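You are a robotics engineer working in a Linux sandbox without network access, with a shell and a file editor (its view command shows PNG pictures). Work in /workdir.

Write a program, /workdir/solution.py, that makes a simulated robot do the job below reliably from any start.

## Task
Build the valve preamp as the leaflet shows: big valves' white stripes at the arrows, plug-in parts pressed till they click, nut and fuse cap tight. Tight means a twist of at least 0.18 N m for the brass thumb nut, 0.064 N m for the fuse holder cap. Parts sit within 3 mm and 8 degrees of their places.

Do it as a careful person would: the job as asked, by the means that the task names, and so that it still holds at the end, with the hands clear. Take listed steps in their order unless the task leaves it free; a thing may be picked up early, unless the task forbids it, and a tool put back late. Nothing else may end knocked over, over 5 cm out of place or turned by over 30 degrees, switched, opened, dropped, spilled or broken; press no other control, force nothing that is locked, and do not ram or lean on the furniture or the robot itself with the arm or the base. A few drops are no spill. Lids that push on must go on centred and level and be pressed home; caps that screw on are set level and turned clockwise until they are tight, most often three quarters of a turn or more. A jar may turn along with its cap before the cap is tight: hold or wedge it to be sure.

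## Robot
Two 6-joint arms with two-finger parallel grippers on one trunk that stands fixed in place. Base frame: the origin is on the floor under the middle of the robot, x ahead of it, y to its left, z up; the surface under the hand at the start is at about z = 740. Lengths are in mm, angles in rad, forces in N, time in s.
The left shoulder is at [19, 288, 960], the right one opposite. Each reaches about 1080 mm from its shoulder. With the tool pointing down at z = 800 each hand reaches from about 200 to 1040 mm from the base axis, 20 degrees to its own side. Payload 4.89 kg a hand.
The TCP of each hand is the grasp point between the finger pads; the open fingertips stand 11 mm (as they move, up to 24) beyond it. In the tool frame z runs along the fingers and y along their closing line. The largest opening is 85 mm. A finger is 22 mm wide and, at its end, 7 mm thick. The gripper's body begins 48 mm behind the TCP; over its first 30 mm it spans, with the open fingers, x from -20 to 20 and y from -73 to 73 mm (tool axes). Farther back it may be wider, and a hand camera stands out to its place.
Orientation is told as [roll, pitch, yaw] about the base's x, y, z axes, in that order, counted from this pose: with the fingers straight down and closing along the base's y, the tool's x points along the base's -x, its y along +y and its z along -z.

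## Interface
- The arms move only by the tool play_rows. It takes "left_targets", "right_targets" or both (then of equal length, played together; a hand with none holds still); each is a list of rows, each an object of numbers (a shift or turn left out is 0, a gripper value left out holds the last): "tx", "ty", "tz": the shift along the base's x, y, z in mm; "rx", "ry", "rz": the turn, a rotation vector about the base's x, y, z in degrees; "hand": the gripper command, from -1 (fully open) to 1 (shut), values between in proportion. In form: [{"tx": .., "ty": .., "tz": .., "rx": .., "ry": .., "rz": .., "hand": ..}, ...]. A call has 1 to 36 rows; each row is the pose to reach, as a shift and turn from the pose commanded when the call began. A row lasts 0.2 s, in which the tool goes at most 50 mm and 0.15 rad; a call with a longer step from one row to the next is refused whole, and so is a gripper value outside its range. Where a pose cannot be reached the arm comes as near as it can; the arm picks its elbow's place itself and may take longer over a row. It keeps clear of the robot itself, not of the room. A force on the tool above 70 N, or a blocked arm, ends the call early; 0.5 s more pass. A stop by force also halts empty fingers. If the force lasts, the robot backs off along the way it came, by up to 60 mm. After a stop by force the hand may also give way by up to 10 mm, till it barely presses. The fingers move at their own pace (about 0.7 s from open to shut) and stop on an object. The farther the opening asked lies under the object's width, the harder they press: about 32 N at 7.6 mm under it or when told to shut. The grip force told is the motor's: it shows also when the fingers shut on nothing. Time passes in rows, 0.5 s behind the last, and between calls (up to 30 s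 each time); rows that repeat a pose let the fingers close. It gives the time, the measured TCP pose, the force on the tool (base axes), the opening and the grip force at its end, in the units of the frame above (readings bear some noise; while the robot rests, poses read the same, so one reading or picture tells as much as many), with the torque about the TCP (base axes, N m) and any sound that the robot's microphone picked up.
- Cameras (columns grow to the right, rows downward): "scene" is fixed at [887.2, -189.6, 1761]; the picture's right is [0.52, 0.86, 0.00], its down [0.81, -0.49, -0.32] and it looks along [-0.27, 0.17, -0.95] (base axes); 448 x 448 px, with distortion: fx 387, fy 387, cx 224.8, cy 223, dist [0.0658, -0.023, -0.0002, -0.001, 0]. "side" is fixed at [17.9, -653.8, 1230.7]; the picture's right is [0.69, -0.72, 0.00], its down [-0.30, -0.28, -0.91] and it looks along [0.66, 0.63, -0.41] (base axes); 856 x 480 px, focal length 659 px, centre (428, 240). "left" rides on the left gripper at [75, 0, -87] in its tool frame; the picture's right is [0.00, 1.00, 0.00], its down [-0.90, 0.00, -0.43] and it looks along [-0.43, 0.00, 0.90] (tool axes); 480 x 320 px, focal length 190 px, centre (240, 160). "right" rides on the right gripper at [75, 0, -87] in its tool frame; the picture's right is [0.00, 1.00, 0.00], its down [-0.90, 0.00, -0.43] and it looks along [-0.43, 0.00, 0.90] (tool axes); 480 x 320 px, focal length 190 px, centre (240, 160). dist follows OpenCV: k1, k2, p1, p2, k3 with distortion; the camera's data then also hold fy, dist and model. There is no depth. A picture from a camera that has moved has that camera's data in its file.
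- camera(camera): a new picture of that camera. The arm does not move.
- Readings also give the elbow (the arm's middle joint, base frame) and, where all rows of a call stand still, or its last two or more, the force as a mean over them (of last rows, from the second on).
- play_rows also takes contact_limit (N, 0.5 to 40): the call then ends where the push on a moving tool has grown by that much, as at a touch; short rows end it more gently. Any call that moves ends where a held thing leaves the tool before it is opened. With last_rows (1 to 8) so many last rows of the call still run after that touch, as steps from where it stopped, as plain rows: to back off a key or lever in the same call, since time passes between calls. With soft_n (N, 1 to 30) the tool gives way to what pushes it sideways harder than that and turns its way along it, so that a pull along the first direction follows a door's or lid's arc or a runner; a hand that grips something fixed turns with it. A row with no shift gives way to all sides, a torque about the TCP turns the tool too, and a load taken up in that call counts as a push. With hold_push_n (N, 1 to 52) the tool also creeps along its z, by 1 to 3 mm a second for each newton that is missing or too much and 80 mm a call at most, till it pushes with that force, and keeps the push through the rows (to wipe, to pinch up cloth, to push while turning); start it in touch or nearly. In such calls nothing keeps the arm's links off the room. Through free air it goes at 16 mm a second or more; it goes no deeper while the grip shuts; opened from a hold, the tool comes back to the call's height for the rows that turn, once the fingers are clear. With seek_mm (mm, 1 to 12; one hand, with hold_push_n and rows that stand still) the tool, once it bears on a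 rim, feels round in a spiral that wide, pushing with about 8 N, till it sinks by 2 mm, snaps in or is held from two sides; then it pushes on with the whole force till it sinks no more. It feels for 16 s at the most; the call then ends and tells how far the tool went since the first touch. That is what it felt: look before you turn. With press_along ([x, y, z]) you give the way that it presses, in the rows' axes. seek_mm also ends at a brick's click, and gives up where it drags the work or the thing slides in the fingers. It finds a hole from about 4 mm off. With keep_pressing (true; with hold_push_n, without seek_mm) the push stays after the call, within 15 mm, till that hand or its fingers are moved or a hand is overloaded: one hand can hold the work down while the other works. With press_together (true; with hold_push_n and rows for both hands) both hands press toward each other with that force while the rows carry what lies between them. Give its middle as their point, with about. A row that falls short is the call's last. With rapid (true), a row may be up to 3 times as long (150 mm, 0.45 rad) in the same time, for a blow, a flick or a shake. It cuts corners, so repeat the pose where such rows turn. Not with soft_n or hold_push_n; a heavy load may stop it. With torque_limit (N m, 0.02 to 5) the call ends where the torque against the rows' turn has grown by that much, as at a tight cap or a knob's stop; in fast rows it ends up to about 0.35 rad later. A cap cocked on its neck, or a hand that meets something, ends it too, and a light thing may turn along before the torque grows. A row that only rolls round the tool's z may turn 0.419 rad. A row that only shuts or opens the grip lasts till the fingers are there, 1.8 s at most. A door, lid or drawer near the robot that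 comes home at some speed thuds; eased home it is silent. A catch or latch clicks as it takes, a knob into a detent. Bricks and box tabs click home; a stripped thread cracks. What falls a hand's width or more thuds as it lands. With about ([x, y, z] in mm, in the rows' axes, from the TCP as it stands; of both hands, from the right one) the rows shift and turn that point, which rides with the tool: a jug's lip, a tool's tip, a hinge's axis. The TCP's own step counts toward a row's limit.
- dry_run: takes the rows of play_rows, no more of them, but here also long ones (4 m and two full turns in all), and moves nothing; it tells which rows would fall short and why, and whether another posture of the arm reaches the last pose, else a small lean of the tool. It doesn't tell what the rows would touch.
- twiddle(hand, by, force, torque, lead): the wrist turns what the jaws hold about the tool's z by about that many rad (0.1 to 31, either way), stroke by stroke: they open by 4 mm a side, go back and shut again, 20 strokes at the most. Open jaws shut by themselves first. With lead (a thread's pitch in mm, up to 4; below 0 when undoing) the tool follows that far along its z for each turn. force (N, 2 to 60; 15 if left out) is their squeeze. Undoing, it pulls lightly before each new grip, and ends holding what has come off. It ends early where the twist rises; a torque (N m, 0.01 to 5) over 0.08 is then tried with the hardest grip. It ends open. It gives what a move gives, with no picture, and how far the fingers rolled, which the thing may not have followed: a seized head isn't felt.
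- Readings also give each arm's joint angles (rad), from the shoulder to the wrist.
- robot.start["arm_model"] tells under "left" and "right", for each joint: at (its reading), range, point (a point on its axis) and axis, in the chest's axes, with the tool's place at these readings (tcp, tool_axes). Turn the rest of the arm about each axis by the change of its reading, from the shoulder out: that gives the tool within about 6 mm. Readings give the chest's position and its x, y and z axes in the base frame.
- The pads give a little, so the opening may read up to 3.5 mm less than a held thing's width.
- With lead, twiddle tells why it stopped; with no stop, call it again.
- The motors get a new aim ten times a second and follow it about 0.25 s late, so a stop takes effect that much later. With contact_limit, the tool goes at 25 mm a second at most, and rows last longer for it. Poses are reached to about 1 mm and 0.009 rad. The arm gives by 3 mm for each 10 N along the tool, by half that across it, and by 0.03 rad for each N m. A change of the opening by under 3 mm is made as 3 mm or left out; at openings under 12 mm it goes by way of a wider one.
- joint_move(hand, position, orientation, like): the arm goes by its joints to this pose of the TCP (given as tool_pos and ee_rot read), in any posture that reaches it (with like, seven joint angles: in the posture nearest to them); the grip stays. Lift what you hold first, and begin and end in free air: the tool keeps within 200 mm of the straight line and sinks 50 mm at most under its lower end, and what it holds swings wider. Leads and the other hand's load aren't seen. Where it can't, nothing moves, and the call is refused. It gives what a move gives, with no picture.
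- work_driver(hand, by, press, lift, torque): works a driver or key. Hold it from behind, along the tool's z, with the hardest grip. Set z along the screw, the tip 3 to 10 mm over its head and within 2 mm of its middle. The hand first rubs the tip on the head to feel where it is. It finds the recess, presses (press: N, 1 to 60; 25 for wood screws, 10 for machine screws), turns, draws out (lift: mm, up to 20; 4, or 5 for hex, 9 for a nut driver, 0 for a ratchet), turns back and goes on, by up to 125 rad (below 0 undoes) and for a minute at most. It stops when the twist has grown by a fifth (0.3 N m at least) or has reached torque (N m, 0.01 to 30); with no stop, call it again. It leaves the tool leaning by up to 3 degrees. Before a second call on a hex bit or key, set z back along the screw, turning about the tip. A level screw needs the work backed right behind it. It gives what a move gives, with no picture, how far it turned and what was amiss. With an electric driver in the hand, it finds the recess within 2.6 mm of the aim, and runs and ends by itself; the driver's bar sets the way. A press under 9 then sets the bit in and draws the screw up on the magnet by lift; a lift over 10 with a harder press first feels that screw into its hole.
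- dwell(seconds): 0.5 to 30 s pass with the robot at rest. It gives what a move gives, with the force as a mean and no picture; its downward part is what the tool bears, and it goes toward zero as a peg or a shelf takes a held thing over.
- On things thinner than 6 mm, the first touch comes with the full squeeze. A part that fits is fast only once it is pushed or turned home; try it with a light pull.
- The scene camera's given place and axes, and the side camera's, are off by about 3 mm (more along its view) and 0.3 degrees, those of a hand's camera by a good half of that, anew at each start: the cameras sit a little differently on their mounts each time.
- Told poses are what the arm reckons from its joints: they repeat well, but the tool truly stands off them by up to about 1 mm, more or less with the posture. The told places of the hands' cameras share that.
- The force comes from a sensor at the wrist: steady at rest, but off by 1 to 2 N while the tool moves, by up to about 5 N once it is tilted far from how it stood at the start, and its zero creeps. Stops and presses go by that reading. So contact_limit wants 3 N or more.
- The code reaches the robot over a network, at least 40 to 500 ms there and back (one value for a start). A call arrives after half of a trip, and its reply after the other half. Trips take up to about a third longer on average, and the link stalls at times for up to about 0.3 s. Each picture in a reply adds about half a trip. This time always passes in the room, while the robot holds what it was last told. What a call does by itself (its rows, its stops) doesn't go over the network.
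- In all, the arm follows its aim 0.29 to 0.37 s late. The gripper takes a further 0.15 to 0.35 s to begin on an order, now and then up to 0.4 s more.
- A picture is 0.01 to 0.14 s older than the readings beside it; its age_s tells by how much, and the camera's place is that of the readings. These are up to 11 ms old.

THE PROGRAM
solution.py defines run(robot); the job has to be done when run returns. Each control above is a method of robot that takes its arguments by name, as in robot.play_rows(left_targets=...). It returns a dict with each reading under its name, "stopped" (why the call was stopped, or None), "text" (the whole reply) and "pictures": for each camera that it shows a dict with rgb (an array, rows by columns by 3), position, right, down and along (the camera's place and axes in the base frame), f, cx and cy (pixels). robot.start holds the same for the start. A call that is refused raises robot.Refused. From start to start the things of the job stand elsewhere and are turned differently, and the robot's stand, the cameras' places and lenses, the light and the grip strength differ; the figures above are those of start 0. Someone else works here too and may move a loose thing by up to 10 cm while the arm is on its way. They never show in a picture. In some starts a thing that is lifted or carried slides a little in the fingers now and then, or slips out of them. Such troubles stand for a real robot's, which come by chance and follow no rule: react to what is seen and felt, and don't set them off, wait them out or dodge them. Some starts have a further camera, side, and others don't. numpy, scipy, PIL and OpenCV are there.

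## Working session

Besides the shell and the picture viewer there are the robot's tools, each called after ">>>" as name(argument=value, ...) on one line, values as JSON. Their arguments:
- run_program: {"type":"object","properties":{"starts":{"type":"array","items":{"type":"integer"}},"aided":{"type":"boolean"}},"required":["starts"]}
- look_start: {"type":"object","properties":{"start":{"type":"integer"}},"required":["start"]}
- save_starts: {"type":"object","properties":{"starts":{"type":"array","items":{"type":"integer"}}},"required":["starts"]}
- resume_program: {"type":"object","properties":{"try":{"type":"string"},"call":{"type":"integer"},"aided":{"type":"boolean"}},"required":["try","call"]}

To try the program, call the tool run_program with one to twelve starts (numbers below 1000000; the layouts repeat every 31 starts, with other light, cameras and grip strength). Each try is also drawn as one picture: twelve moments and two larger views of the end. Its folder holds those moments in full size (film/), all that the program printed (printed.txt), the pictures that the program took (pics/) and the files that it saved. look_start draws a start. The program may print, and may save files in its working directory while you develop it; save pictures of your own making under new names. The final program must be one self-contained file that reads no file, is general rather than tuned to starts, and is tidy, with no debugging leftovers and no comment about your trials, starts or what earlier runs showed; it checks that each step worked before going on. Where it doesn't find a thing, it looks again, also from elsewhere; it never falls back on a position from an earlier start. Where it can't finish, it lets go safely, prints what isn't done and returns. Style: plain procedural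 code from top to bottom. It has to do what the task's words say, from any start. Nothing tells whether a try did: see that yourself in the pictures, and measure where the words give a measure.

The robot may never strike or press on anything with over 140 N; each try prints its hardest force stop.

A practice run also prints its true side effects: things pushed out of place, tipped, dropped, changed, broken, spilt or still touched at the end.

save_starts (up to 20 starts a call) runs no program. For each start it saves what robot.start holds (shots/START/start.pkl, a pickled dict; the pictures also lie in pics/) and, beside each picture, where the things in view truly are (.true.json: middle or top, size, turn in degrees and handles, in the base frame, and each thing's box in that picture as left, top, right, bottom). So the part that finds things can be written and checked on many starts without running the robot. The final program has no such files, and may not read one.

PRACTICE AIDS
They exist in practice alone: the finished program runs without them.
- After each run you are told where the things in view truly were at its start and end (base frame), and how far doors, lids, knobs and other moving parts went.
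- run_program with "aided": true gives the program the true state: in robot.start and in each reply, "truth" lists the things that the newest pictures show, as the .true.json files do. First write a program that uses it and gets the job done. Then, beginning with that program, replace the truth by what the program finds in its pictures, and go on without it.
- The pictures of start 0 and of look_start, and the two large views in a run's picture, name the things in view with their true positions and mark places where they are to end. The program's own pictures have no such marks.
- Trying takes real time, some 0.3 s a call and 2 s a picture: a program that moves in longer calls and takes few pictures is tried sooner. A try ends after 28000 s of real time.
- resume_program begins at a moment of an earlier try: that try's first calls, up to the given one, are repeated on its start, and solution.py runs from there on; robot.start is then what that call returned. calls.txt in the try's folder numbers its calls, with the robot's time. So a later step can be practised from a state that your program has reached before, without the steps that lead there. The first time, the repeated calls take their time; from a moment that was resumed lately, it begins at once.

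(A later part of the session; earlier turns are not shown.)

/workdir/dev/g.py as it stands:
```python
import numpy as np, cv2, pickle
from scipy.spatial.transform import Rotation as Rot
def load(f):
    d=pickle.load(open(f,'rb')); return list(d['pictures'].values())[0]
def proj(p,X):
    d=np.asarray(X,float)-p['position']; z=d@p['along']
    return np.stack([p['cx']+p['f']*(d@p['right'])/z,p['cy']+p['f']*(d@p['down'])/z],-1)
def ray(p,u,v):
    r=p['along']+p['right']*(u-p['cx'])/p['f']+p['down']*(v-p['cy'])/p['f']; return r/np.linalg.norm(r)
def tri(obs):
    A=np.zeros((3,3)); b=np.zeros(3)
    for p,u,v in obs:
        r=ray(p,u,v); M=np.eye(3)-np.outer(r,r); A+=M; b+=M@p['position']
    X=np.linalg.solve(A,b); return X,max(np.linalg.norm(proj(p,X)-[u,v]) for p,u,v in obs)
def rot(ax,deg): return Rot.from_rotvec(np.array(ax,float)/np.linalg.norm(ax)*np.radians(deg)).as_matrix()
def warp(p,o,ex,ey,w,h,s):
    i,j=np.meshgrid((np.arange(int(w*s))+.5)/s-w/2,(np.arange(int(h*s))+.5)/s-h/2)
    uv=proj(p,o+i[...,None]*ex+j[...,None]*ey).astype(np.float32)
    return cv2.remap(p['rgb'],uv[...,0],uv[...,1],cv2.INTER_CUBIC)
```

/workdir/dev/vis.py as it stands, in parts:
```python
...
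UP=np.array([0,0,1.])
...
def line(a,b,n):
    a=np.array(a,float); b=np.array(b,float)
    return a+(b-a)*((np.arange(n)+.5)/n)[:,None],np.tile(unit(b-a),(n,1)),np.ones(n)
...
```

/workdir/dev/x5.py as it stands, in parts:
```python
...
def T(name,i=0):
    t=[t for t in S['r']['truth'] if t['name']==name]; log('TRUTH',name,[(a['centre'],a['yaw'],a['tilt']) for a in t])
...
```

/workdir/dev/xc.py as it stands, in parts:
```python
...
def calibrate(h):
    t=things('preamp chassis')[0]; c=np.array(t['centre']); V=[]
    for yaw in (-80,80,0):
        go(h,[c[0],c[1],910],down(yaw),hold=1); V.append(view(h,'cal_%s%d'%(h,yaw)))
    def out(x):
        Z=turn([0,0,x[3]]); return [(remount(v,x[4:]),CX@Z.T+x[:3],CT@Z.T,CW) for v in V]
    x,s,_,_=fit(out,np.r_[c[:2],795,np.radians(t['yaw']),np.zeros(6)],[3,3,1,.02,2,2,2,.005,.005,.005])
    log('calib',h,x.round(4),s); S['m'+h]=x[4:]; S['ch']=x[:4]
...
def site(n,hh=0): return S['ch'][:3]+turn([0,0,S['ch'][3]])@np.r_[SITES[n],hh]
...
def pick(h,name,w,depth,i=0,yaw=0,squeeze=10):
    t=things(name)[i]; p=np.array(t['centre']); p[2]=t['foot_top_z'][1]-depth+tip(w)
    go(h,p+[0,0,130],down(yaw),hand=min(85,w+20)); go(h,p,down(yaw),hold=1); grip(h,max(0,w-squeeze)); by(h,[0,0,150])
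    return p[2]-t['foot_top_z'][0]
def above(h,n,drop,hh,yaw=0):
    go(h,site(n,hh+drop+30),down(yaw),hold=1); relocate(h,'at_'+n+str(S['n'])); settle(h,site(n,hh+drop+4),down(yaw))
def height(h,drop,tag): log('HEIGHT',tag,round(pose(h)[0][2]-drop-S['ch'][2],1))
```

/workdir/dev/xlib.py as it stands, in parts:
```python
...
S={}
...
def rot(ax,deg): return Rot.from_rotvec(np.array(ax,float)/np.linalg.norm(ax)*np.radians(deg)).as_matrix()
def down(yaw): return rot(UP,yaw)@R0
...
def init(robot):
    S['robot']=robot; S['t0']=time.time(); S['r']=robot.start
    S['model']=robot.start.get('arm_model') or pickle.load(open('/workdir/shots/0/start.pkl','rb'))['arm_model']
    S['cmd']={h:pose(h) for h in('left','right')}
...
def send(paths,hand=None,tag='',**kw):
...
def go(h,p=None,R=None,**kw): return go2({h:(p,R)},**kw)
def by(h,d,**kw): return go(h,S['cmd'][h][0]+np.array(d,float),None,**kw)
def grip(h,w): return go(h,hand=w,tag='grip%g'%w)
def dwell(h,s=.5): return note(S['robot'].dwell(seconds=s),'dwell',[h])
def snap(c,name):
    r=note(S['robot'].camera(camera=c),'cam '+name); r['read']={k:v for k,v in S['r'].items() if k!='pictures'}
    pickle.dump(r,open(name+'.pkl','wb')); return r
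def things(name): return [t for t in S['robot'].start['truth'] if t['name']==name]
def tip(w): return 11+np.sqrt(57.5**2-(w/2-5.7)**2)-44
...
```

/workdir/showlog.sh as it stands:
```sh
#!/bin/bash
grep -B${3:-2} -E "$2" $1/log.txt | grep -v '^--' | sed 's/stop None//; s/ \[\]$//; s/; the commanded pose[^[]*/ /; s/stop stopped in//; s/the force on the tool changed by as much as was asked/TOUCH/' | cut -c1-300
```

View /workdir/runs/008_start23/film.png

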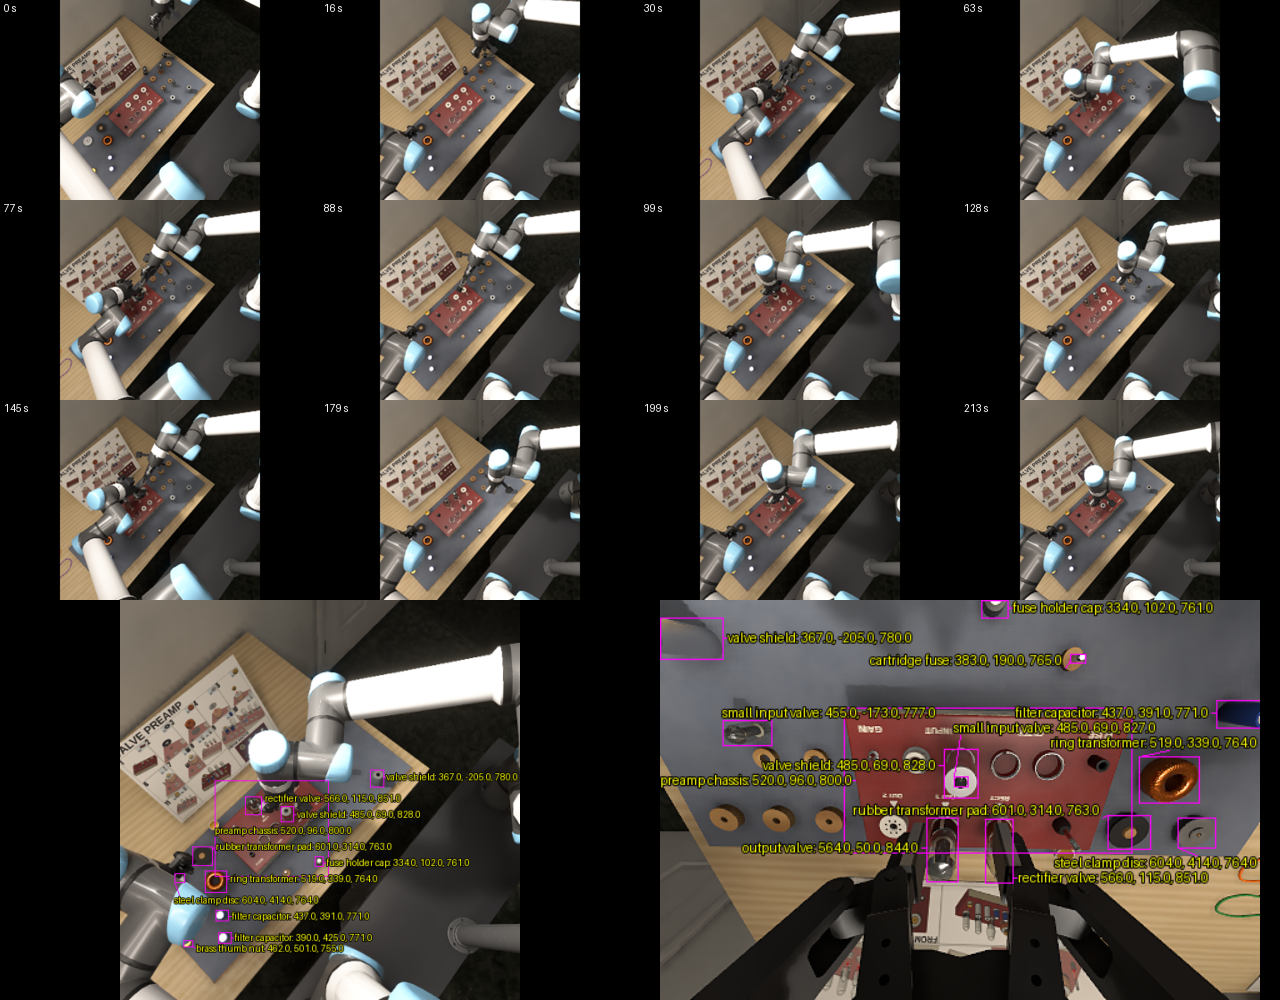

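```bash
cd /workdir; sed -n 10,30p runs/008_start23/log.txt | cut -c1-260; python3 -c "
import json
d=json.load(open('shots/23/pics/000_scene.true.json'))
for t in d['things']: print(t['name'],t['centre'],t['yaw'],t['tilt'],t['foot_top_z'])
"; cat runs/008_start23/printed.txt | tail -5; ls runs/008_start23/pics | head -20
```

```text
     r [521.2, 95.7, 910.1] [0.0, 0.002, 0.0] F [0.1, 0.0, -0.2] T [0.0, 0.0, 0.0] w 85.2 0.1
7 cam cal_right0 t None stop None []
calib right [ 5.190231e+02  9.599930e+01  7.945180e+02 -1.598100e+00  2.710000e-02
 -1.696700e+00 -2.847400e+00  3.100000e-03  1.300000e-03  1.100000e-03] 0.7611360129026665
8 go  t 15.7 stop None []
     r [582.7, -195.1, 981.2] [0.003, 0.001, 0.002] F [1.2, -0.1, -0.4] T [0.01, 0.17, 0.0] w 50.3 0.1
9 go  t 17.3 stop None []
     r [583.0, -194.8, 851.9] [-0.002, 0.002, 0.002] F [-0.2, -0.8, -0.2] T [0.11, -0.03, 0.01] w 50.3 0.1
10 grip0  t 18.8 stop None []
     r [582.9, -194.9, 852.0] [-0.002, 0.002, 0.002] F [-0.4, -0.7, 0.3] T [0.04, -0.03, 0.01] w 33.2 41.5
11 go  t 20.4 stop None ['heard: crash']
     r [582.8, -194.8, 1001.6] [0.0, 0.002, 0.0] F [0.3, -0.4, -1.8] T [0.05, 0.03, -0.02] w 33.2 41.6
12 go  t 23.9 stop None []
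     r [540.1, -20.1, 980.3] [0.785, -0.003, 0.0] F [-0.7, -1.1, -3.7] T [0.47, -0.09, -0.08] w 32.8 41.9
     l [540.1, 41.1, 983.6] [0.002, -0.789, -1.573] F [1.7, -1.0, -0.2] T [0.03, 0.16, -0.15] w 85.2 0.0
13 cam rect_own t None stop None []
14 cam rect_0 t None stop None []
15   t 27.0 stop None []
     r [540.4, -20.0, 979.8] [-0.002, -0.789, 1.569] F [-1.5, -1.3, -3.5] T [0.44, -0.17, -0.15] w 32.8 41.4
16 cam rect_1 t None stop None []
17   t 29.9 stop None []
preamp chassis [521.0, 96.0, 800.0] -91.0 0 [749.0, 851.0]
rubber transformer pad [601.0, 314.0, 763.0] -91.0 0 [761.0, 765.0]
ring transformer [519.0, 339.0, 764.0] 33.0 0 [749.0, 779.0]
steel clamp disc [604.0, 414.0, 764.0] -91.0 0 [761.0, 767.0]
cartridge fuse [383.0, 190.0, 765.0] -91.0 0 [749.0, 781.0]
brass thumb nut [462.0, 501.0, 755.0] -78.0 0 [749.0, 762.0]
rectifier valve [583.0, -195.0, 802.0] -51.0 0 [750.0, 854.0]
output valve [650.0, -120.0, 785.0] 108.0 0 [740.0, 830.0]
output valve [617.0, -311.0, 764.0] -58.0 91 [748.0, 781.0]
small input valve [473.0, -105.0, 777.0] 113.0 0 [749.0, 805.0]
valve shield [400.0, -90.0, 780.0] -4.0 0 [749.0, 811.0]
small input valve [456.0, -173.0, 777.0] -82.0 0 [749.0, 805.0]
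valve shield [367.0, -205.0, 780.0] 51.0 0 [749.0, 811.0]
filter capacitor [437.0, 391.0, 771.0] -112.0 0 [749.0, 793.0]
filter capacitor [390.0, 425.0, 771.0] -69.0 0 [749.0, 793.0]
fuse holder cap [334.0, 102.0, 761.0] -162.0 0 [749.0, 773.0]
000_left.json
000_left.png
000_right.json
000_right.png
000_scene.json
000_scene.png
000_side.json
000_side.png
003_right.json
003_right.png
006_right.json
006_right.png
008_right.json
008_right.png
016_right.json
016_right.png
017_left.json
017_left.png
019_left.json
019_left.png
```

```bash
cd /workdir; python3 -c "
import cv2,numpy as np
ims=[cv2.imread('runs/008_start23/film/'+n) for n in ('00_0s.png','01_16s.png','02_30s.png')]
print(ims[0].shape)
h,w=ims[0].shape[:2]
cv2.imwrite('tmp/z.png',np.hstack([cv2.resize(i[int(h*.15):int(h*.55),int(w*.45):int(w*.85)],(480,480),interpolation=cv2.INTER_CUBIC) for i in ims]))
"
```

```text
(400, 640, 3)
```

View /workdir/tmp/z.png

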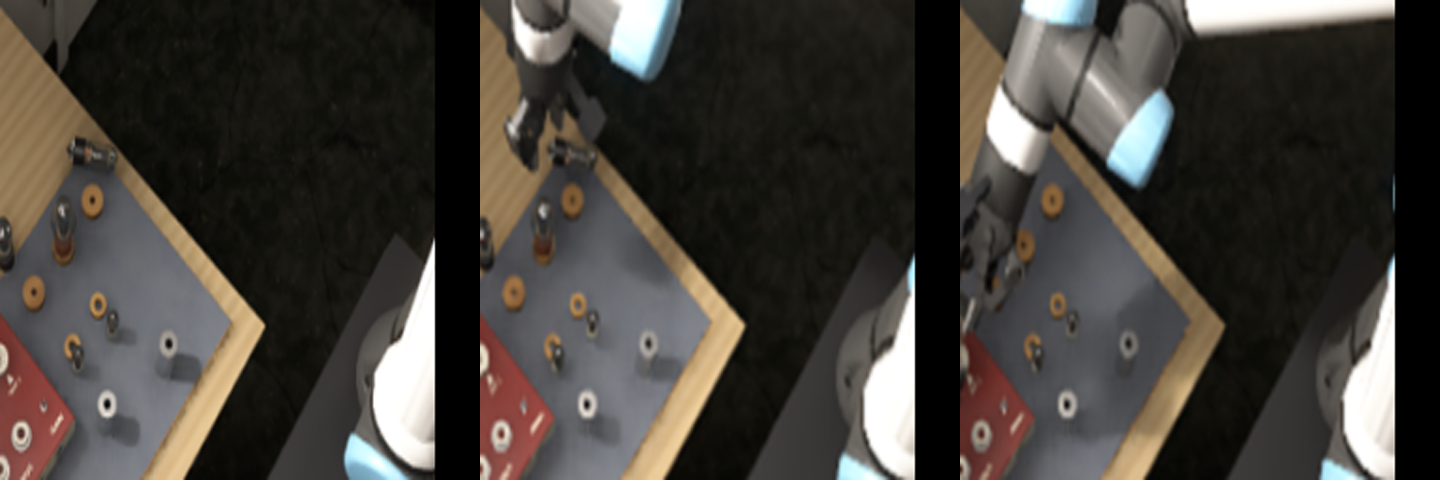

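```bash
cd /workdir; cat > dev/sheet.py <<'E'
import sys,pickle,cv2,numpy as np
# sheet.py out scale l t r b cols files...
out=sys.argv[1]; s=float(sys.argv[2]); l,t,r,b,cols=map(int,sys.argv[3:8]); ims=[]
for f in sys.argv[8:]:
    im=cv2.imread(f) if f.endswith('png') else list(pickle.load(open(f,'rb'))['pictures'].values())[0]['rgb'][...,::-1]
    im=cv2.resize(np.ascontiguousarray(im[t:b,l:r]),None,fx=s,fy=s,interpolation=cv2.INTER_CUBIC)
    cv2.putText(im,f.split('/')[-1][:-4],(3,14),0,.45,(0,255,255)); ims.append(im)
while len(ims)%cols: ims.append(ims[0]*0)
cv2.imwrite(out,np.vstack([np.hstack(ims[i:i+cols]) for i in range(0,len(ims),cols)]))
E
python3 dev/sheet.py tmp/z.png 1 0 0 480 320 3 runs/008_start0/{outp_lying,outp_offer_a,outp_offer_b,out_own,out_0,out_1,out_2,out_3,at_out232}.pkl
python3 dev/sheet.py tmp/z2.png 1 0 0 480 320 3 runs/008_start0/{rect_lying,rect_offer_a,rect_offer_b,rect_own,rect_0,rect_1,rect_2,rect_3}.pkl
```

```text
(no output)
```

View /workdir/tmp/z.png

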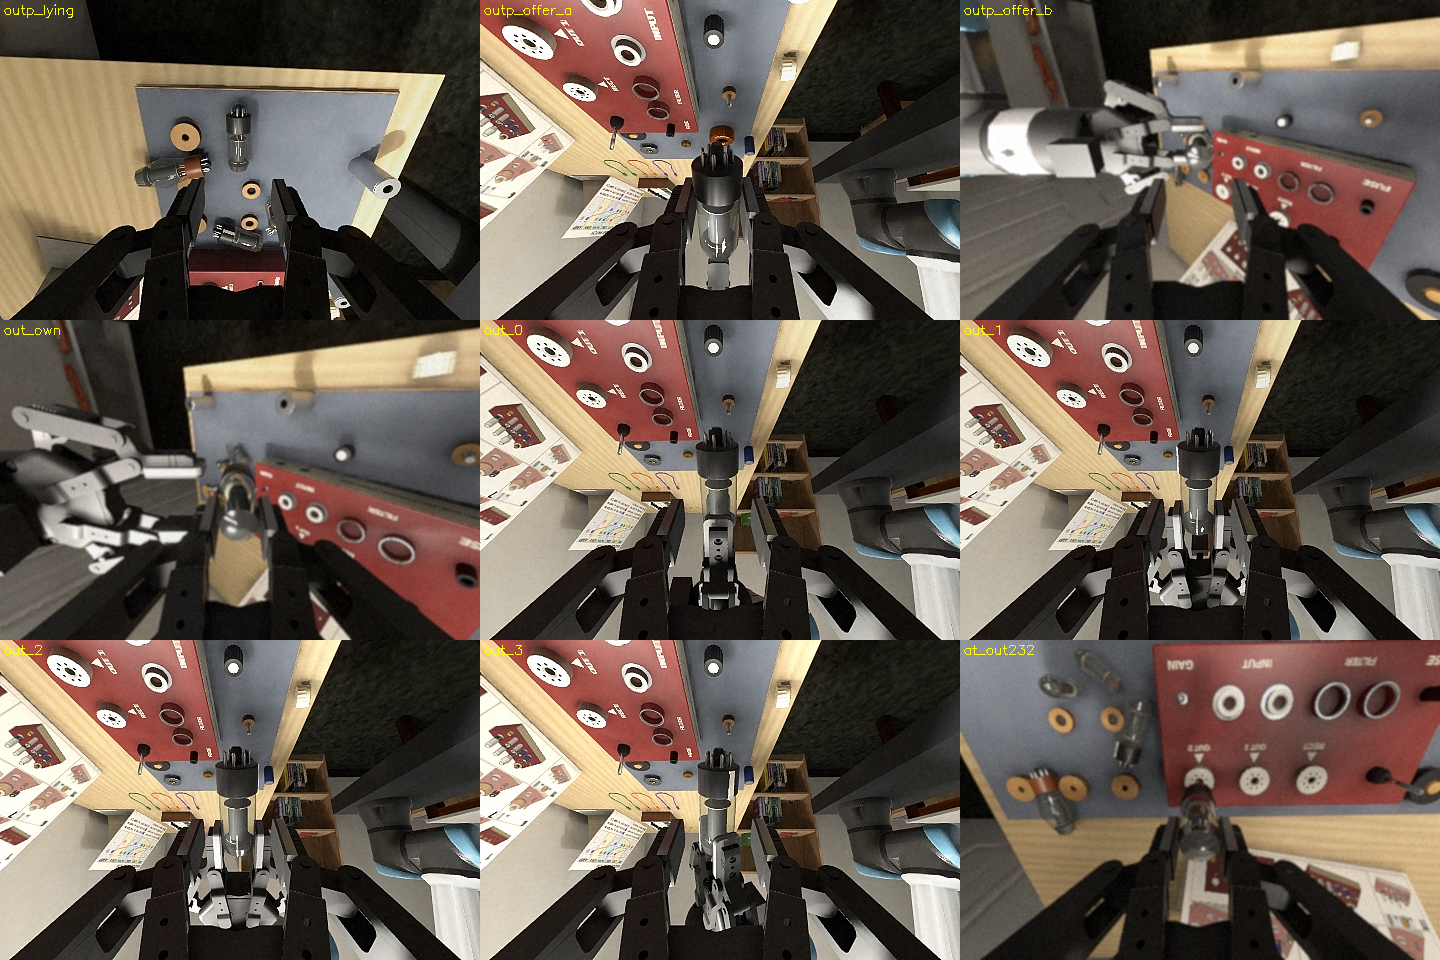

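View /workdir/tmp/z2.png

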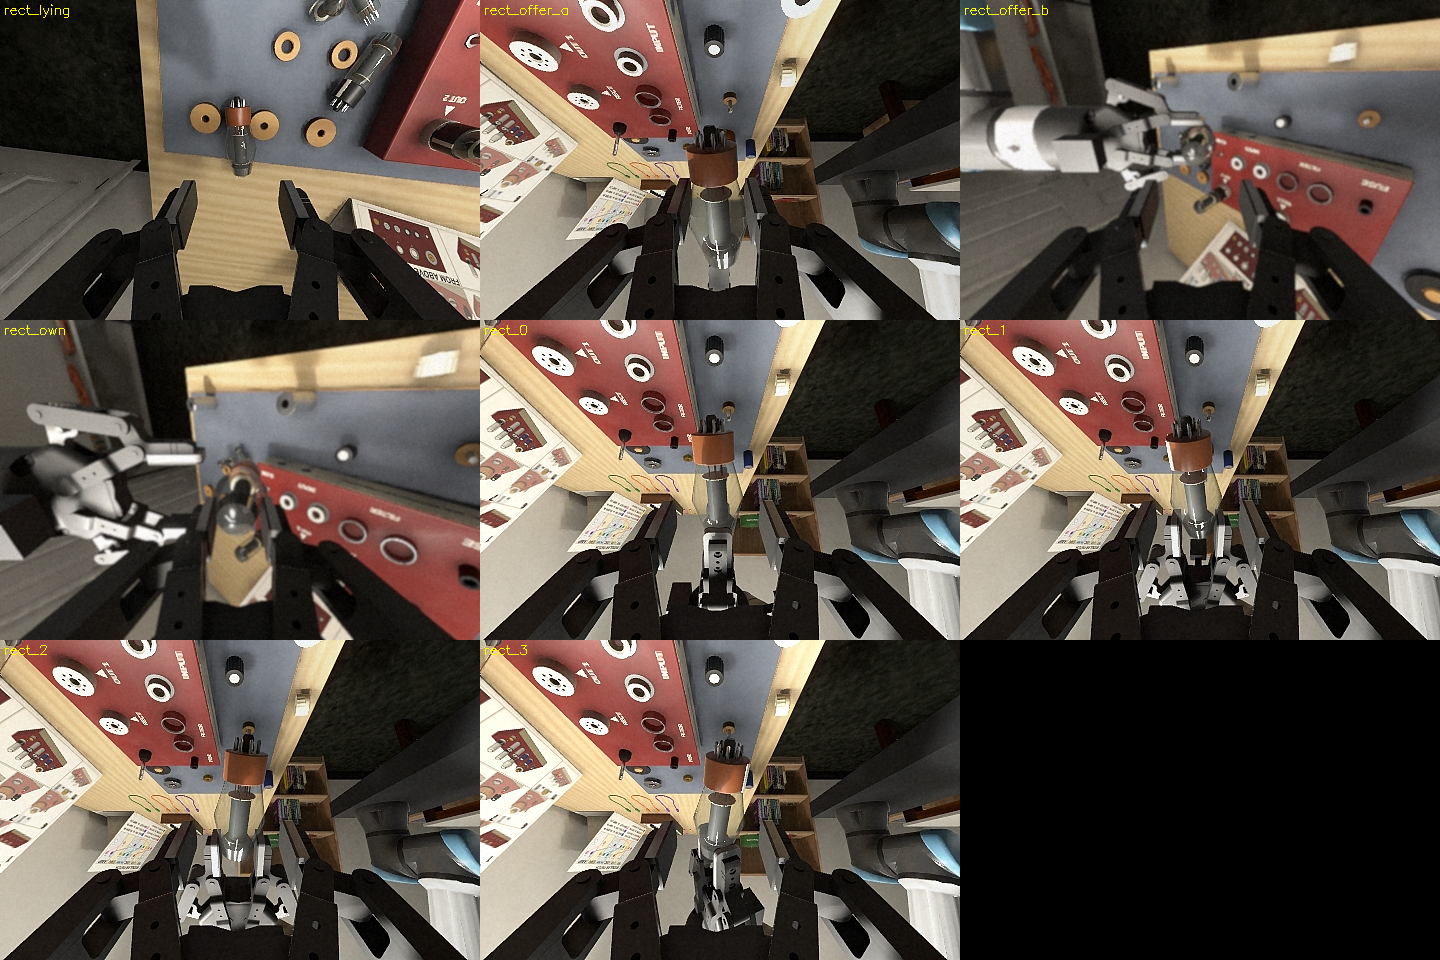

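```bash
cd /workdir; python3 dev/sheet.py tmp/z.png 2.5 180 70 300 270 5 runs/008_start23/{rect_own,rect_0,rect_1,rect_2,rect_3,out1_own,out1_0,out1_1,out1_2,out1_3}.pkl; ./showlog.sh runs/008_start23 'HEIGHT|TRUTH' 3 | head -24
```

```text
     r [564.5, 114.6, 910.6] [0.002, -0.002, -0.693] F [0.3, -0.9, -1.1] T [0.12, 0.05, -0.01] w 32.8 41.9
27 go {'hold_push_n': 26, 'seek_mm': 4} t 63.3  ['the right tool went since the first touch: [0.0, 0.6, 3.4]']
     r [565.1, 115.9, 904.6] [0.0, -0.007, -0.707] F [1.9, -2.2, 7.8] T [-0.07, 0.0, 0.0] w 30.8 42.1
HEIGHT rect 8.3
TRUTH rectifier valve [([565.0, 116.0, 851.0], -87.0, 1)]
     r [561.9, 49.7, 895.6] [-0.005, 0.002, 3.025] F [3.2, 1.6, -0.1] T [0.22, -0.26, 0.01] w 28.1 41.3
50 go {'hold_push_n': 26, 'seek_mm': 4} t 120.0  ['the right tool went since the first touch: [-0.5, 2.6, -1.0]']
     r [562.0, 52.4, 888.7] [0.019, 0.005, 3.004] F [2.1, -8.7, 8.7] T [-0.52, 0.01, 0.0] w 28.1 41.8
HEIGHT out1 6.7
TRUTH output valve [([563.0, 52.0, 844.0], -82.0, 2), ([-7735.0, 729.0, -60001.0], -24.0, 92)]
     r [483.2, 69.4, 864.4] [0.005, 0.005, -0.002] F [0.2, -0.8, -0.4] T [0.11, 0.03, 0.01] w 20.7 41.7
74 go {'hold_push_n': 26, 'seek_mm': 4} t 169.1  row 5 (right hand): it sank and bears again, or is held from two sides ['the right tool went since the first touch: [0.0, 1.9, -1.9]', 'heard: snap']
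     r [484.0, 71.1, 857.0] [-0.047, 0.004, 0.009] F [2.1, -1.9, -0.1] T [0.25, 0.08, 0.08] w 20.7 41.6
HEIGHT in1 4.8
TRUTH small input valve [([484.0, 70.0, 827.0], 110.0, 2), ([455.0, -173.0, 777.0], -82.0, 0)]
     r [483.5, 69.1, 924.1] [0.004, 0.0, 0.0] F [0.0, -0.5, -0.4] T [0.06, -0.02, 0.0] w 28.4 42.2
97 go {'contact_limit': 4} t 206.7 
     r [483.8, 68.7, 875.4] [0.004, 0.0, 0.0] F [0.4, -0.1, -0.1] T [0.03, 0.04, 0.0] w 28.4 41.4
HEIGHT in1 13.5
98 go {'hold_push_n': 26, 'seek_mm': 3} t 210.4  row 5 (right hand): it sank and bears again, or is held from two sides ['the right tool went since the first touch: [1.2, 0.8, -8.0]', 'heard: snap']
     r [485.0, 69.5, 864.3] [-0.002, -0.007, -0.002] F [0.9, -0.4, 0.7] T [0.01, 0.12, -0.06] w 28.4 41.8
HEIGHT in1 2.4
TRUTH valve shield [([485.0, 69.0, 828.0], -17.0, 0), ([367.0, -205.0, 780.0], 51.0, 0)]
```

View /workdir/tmp/z.png

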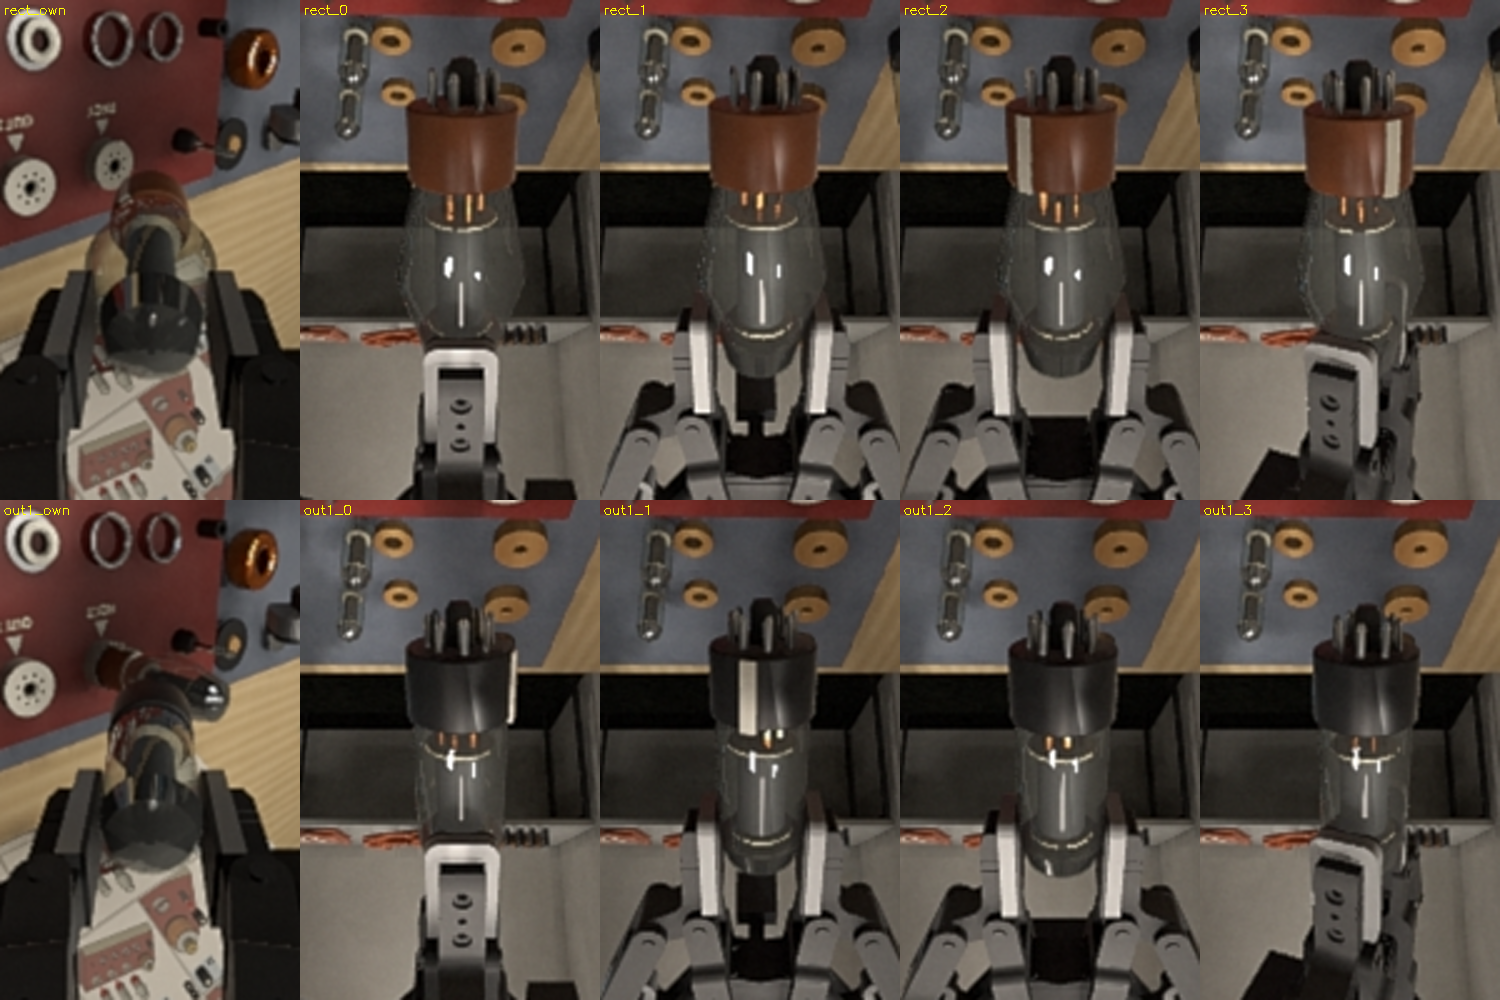

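```bash
cd /workdir; cat > dev/t1.py <<'E'
import sys; sys.path.insert(0,'dev')
from g import *
R0=np.diag([-1.,1,-1])
rows=[]
for nm,d,r in (('rect',102,15.2),('out1',None,15.2)):
    ims=[]
    for k in range(4):
        D=pickle.load(open('runs/008_start23/%s_%d.pkl'%(nm,k),'rb')); p=D['pictures']['left']; rd=D['read']
        P=np.array(rd['right_tool_pos']); R=Rot.from_euler('xyz',rd['right_ee_rot']).as_matrix()@R0
        if d is None: d=830-26+ (11+np.sqrt(57.5**2-(15-5.7)**2)-44)-740
        t=np.radians(np.arange(360)); hs=np.arange(0,50,.5)
        X=np.stack(np.broadcast_arrays(r*np.cos(t)[None],r*np.sin(t)[None],(d-hs)[:,None]),-1)@R.T+P
        N=np.c_[np.cos(t),np.sin(t),0*t]@R.T
        uv=proj(p,X).astype(np.float32)-.5
        im=cv2.remap(p['rgb'],uv[...,0],uv[...,1],cv2.INTER_CUBIC)
        vis=((p['position']-X)*N).sum(-1)>10
        ims.append((im*vis[...,None])[::-1])
        g=(im.min(-1)*vis)[36:60].mean(0); print(nm,k,g.argmax(),g.max().round())
    rows.append(np.vstack(ims))
cv2.imwrite('tmp/z.png',cv2.resize(np.hstack(rows)[...,::-1],None,fx=2,fy=2))
# side profiles
ims=[]
for nm,d in (('rect',102),('out1',87.7),('smal',None),('valv',None)):
    D=pickle.load(open('runs/008_start23/%s_1.pkl'%(nm),'rb')); p=D['pictures']['left']; rd=D['read']
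    P=np.array(rd['right_tool_pos']); R=Rot.from_euler('xyz',rd['right_ee_rot']).as_matrix()@R0
    if nm=='smal': d=56-22+24.3
    if nm=='valv': d=62-18+23.8
    im=warp(p,P+R[:,2]*(d-50),R[:,1],R[:,2],60,120,7).copy()
    for h in range(0,111,10): cv2.line(im,(0,int((110-h)*7)),(25,int((110-h)*7)),(255,255,0)); cv2.putText(im,str(h),(26,int((110-h)*7)),0,.4,(255,255,0))
    for x in range(-20,21,5): cv2.line(im,(int((30+x)*7),0),(int((30+x)*7),15),(255,255,0))
    ims.append(im)
cv2.imwrite('tmp/z2.png',np.hstack(ims)[...,::-1])
E
python3 dev/t1.py
```

```text
rect 0 17 99.0
rect 1 112 103.0
rect 2 329 120.0
rect 3 356 142.0
out1 0 118 105.0
out1 1 171 172.0
out1 2 31 93.0
out1 3 323 105.0
```

View /workdir/tmp/z2.png

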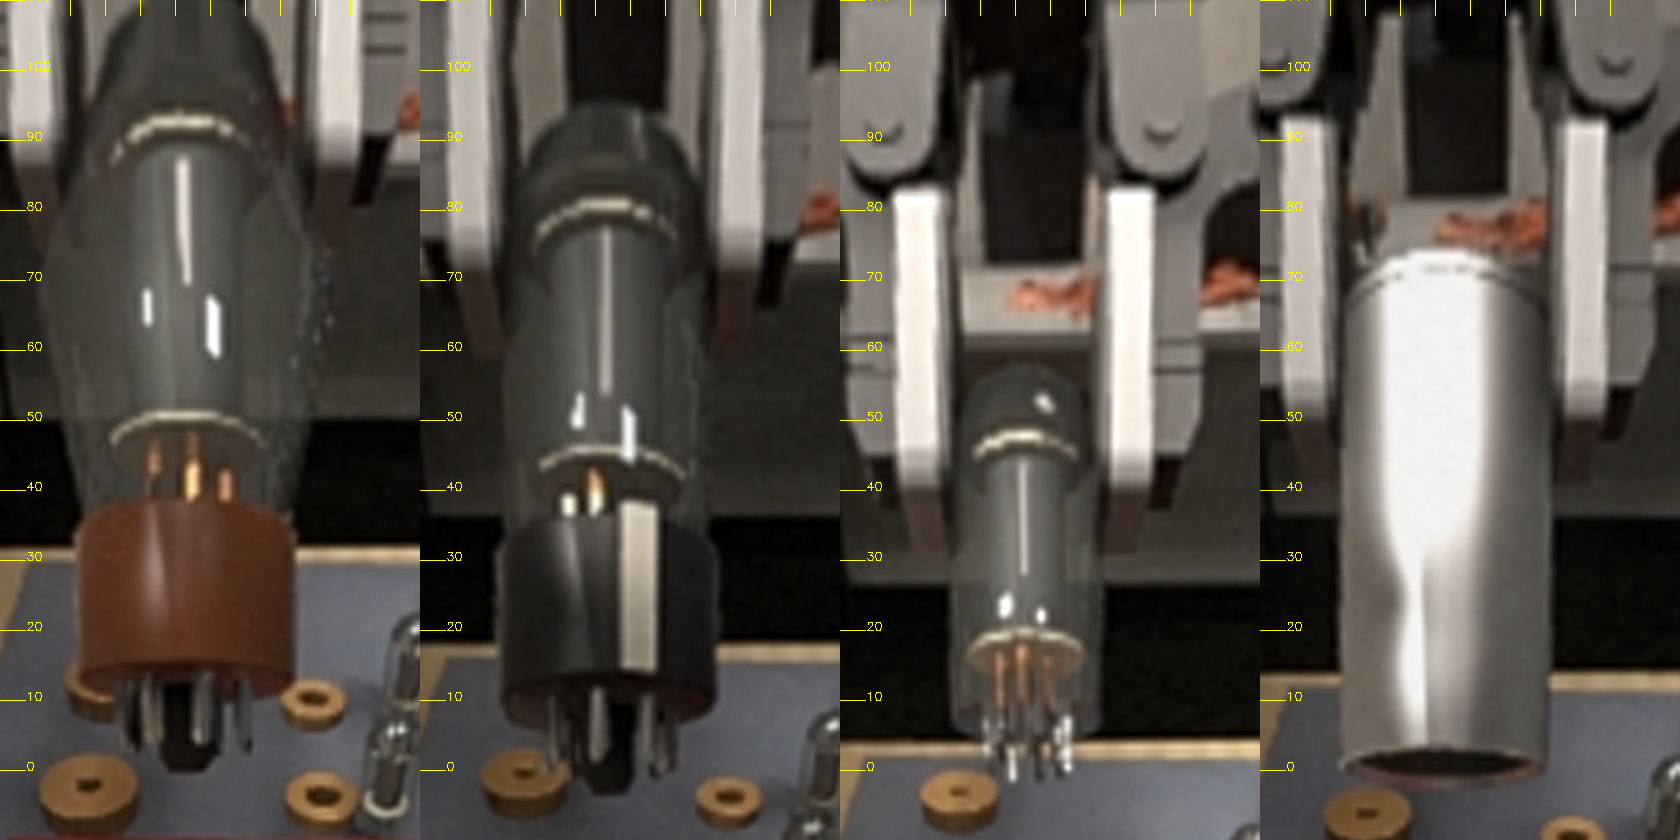

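```bash
cd /workdir
cat > dev/x6.py <<'E'
def press(h,d,name,forces=(10,16,22,28)):
    for f in forces:
        r=go(h,hold=9,hold_push_n=f); height(h,d,'press%d'%f); T(name)
        if 'snap' in r['text'] or 'click' in r['text']: return True
def strokes(h,d,n,w,lim,push,count,rows=13):
    for i in range(count):
        p,R=S['cmd'][h]
        r=send({h:[(p,R@rot(UP,23*j)) for j in range(1,rows+1)]},hold_push_n=push,torque_limit=lim); height(h,d,'stroke'); T(n)
        if r['stopped']: return
        grip(h,w+10); p,R=S['cmd'][h]; send({h:[(p,R@rot(UP,-23*j)) for j in range(1,rows+1)]}); grip(h,0)
def run(robot):
    init(robot); s=int(os.getcwd().split('start')[-1])
    if s==54:
        h='right'
        for i in range(3): dwell(h,8); T('output valve')
        for z in (1050,1000,950,900): go(h,[583,-195,z],R0); dwell(h,3); T('output valve')
        go(h,[617,-311,900],R0); dwell(h,6); T('output valve')
    if s==23:
        h='right'; go('left',[500,380,1050],R0); calibrate(h); cy=np.degrees(S['ch'][3])
        name='rectifier valve'; t=things(name)[0]; p=np.array(t['centre']); p[2]=854-26+tip(30)
        go(h,p+[0,0,130],R0,hand=50); T('output valve'); go(h,p,R0,hold=1); T('output valve'); grip(h,0); T('output valve'); by(h,[0,0,150]); T('output valve'); d=p[2]-750
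        above(h,'rect',d,14,cy-t['yaw']); by(h,[0,0,-18],contact_limit=4); height(h,d,'touch'); press(h,d,name); grip(h,46); by(h,[0,0,100])
        name='output valve'; d=pick(h,name,30,26,squeeze=30); go(h,site('out1',210),R0); y0=cy-things(name)[0]['yaw']+360
        above(h,'out1',d,14,y0-30); by(h,[0,0,-18],contact_limit=4); height(h,d,'touch')
        for e in (-30,-22,-16,-12,-8,-4,0):
            go(h,None,down(y0+e),hold=1)
            if press(h,d,name,(26,)): break
            by(h,[0,0,2])
        grip(h,46); by(h,[0,0,100]); T(name)
    if s==6:
        h='left'; go('right',[500,-380,1050],R0); calibrate(h)
        for name,w,depth,seat in [('rubber transformer pad',56,5,0),('ring transformer',57,22,4),('steel clamp disc',50,9,34)]:
            d=pick(h,name,w,depth); above(h,'bolt',d,56)
            by(h,[0,0,-(60-seat)-1],contact_limit=4); height(h,d,name); grip(h,w+14); by(h,[0,0,80]); T(name)
        n='brass thumb nut'; d=pick(h,n,26,11); above(h,'bolt',d,56,yaw=130)
        by(h,[0,0,-24],contact_limit=3); height(h,d,'nut'); T(n)
        strokes(h,d,n,26,.1,3,9)
        for lim in (.08,.08,.1,.15,.2,.3):
            p,R=S['cmd'][h]; send({h:[(p,R@rot(UP,2*j)) for j in range(1,30)]},torque_limit=lim); dwell(h); height(h,d,'tight'); T(n)
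        grip(h,40); by(h,[0,0,80])
    if s==9:
        h='left'; go('right',[500,-380,1050],R0); calibrate(h)
        d=pick(h,'cartridge fuse',6,9); above(h,'fuse',d,21); by(h,[0,0,-22],contact_limit=3); height(h,d,'fuse'); grip(h,20); by(h,[0,0,80]); T('cartridge fuse')
        n='fuse holder cap'; d=pick(h,n,23,14); above(h,'fuse',d,34,yaw=130); by(h,[0,0,-26],contact_limit=3); height(h,d,'cap'); T(n)
        strokes(h,d,n,23,.04,3,7)
        for lim in (.03,.03,.04,.05,.07,.1):
            p,R=S['cmd'][h]; send({h:[(p,R@rot(UP,1.5*j)) for j in range(1,30)]},torque_limit=lim); dwell(h); height(h,d,'tight'); T(n)
        grip(h,40); by(h,[0,0,80])
E
(cat dev/xlib.py dev/vis.py dev/xc.py; sed -n '1,3p' dev/x5.py; cat dev/x6.py) > solution.py
python3 - <<'E'
import json
for s in (6,9):
    d=json.load(open('/workdir/shots/%d/pics/000_scene.true.json'%s))
    print(s,[(t['name'][:6],t['centre'],t['tilt']) for t in d['things'] if t['name'][:4] in('prea','rubb','ring','stee','bras','cart','fuse')])
E
```

```text
6 [('preamp', [461.0, 6.0, 800.0], 0), ('rubber', [538.0, 226.0, 763.0], 0), ('ring t', [290.0, 316.0, 764.0], 0), ('steel ', [538.0, 326.0, 764.0], 0), ('cartri', [322.0, 97.0, 765.0], 0), ('brass ', [377.0, 300.0, 755.0], 0), ('fuse h', [281.0, 50.0, 761.0], 0)]
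9 [('preamp', [515.0, -60.0, 800.0], 0), ('rubber', [590.0, 160.0, 763.0], 0), ('ring t', [324.0, 160.0, 764.0], 0), ('steel ', [590.0, 260.0, 764.0], 0), ('cartri', [375.0, 30.0, 765.0], 0), ('brass ', [437.0, 316.0, 755.0], 0), ('fuse h', [346.0, -30.0, 761.0], 0)]
```

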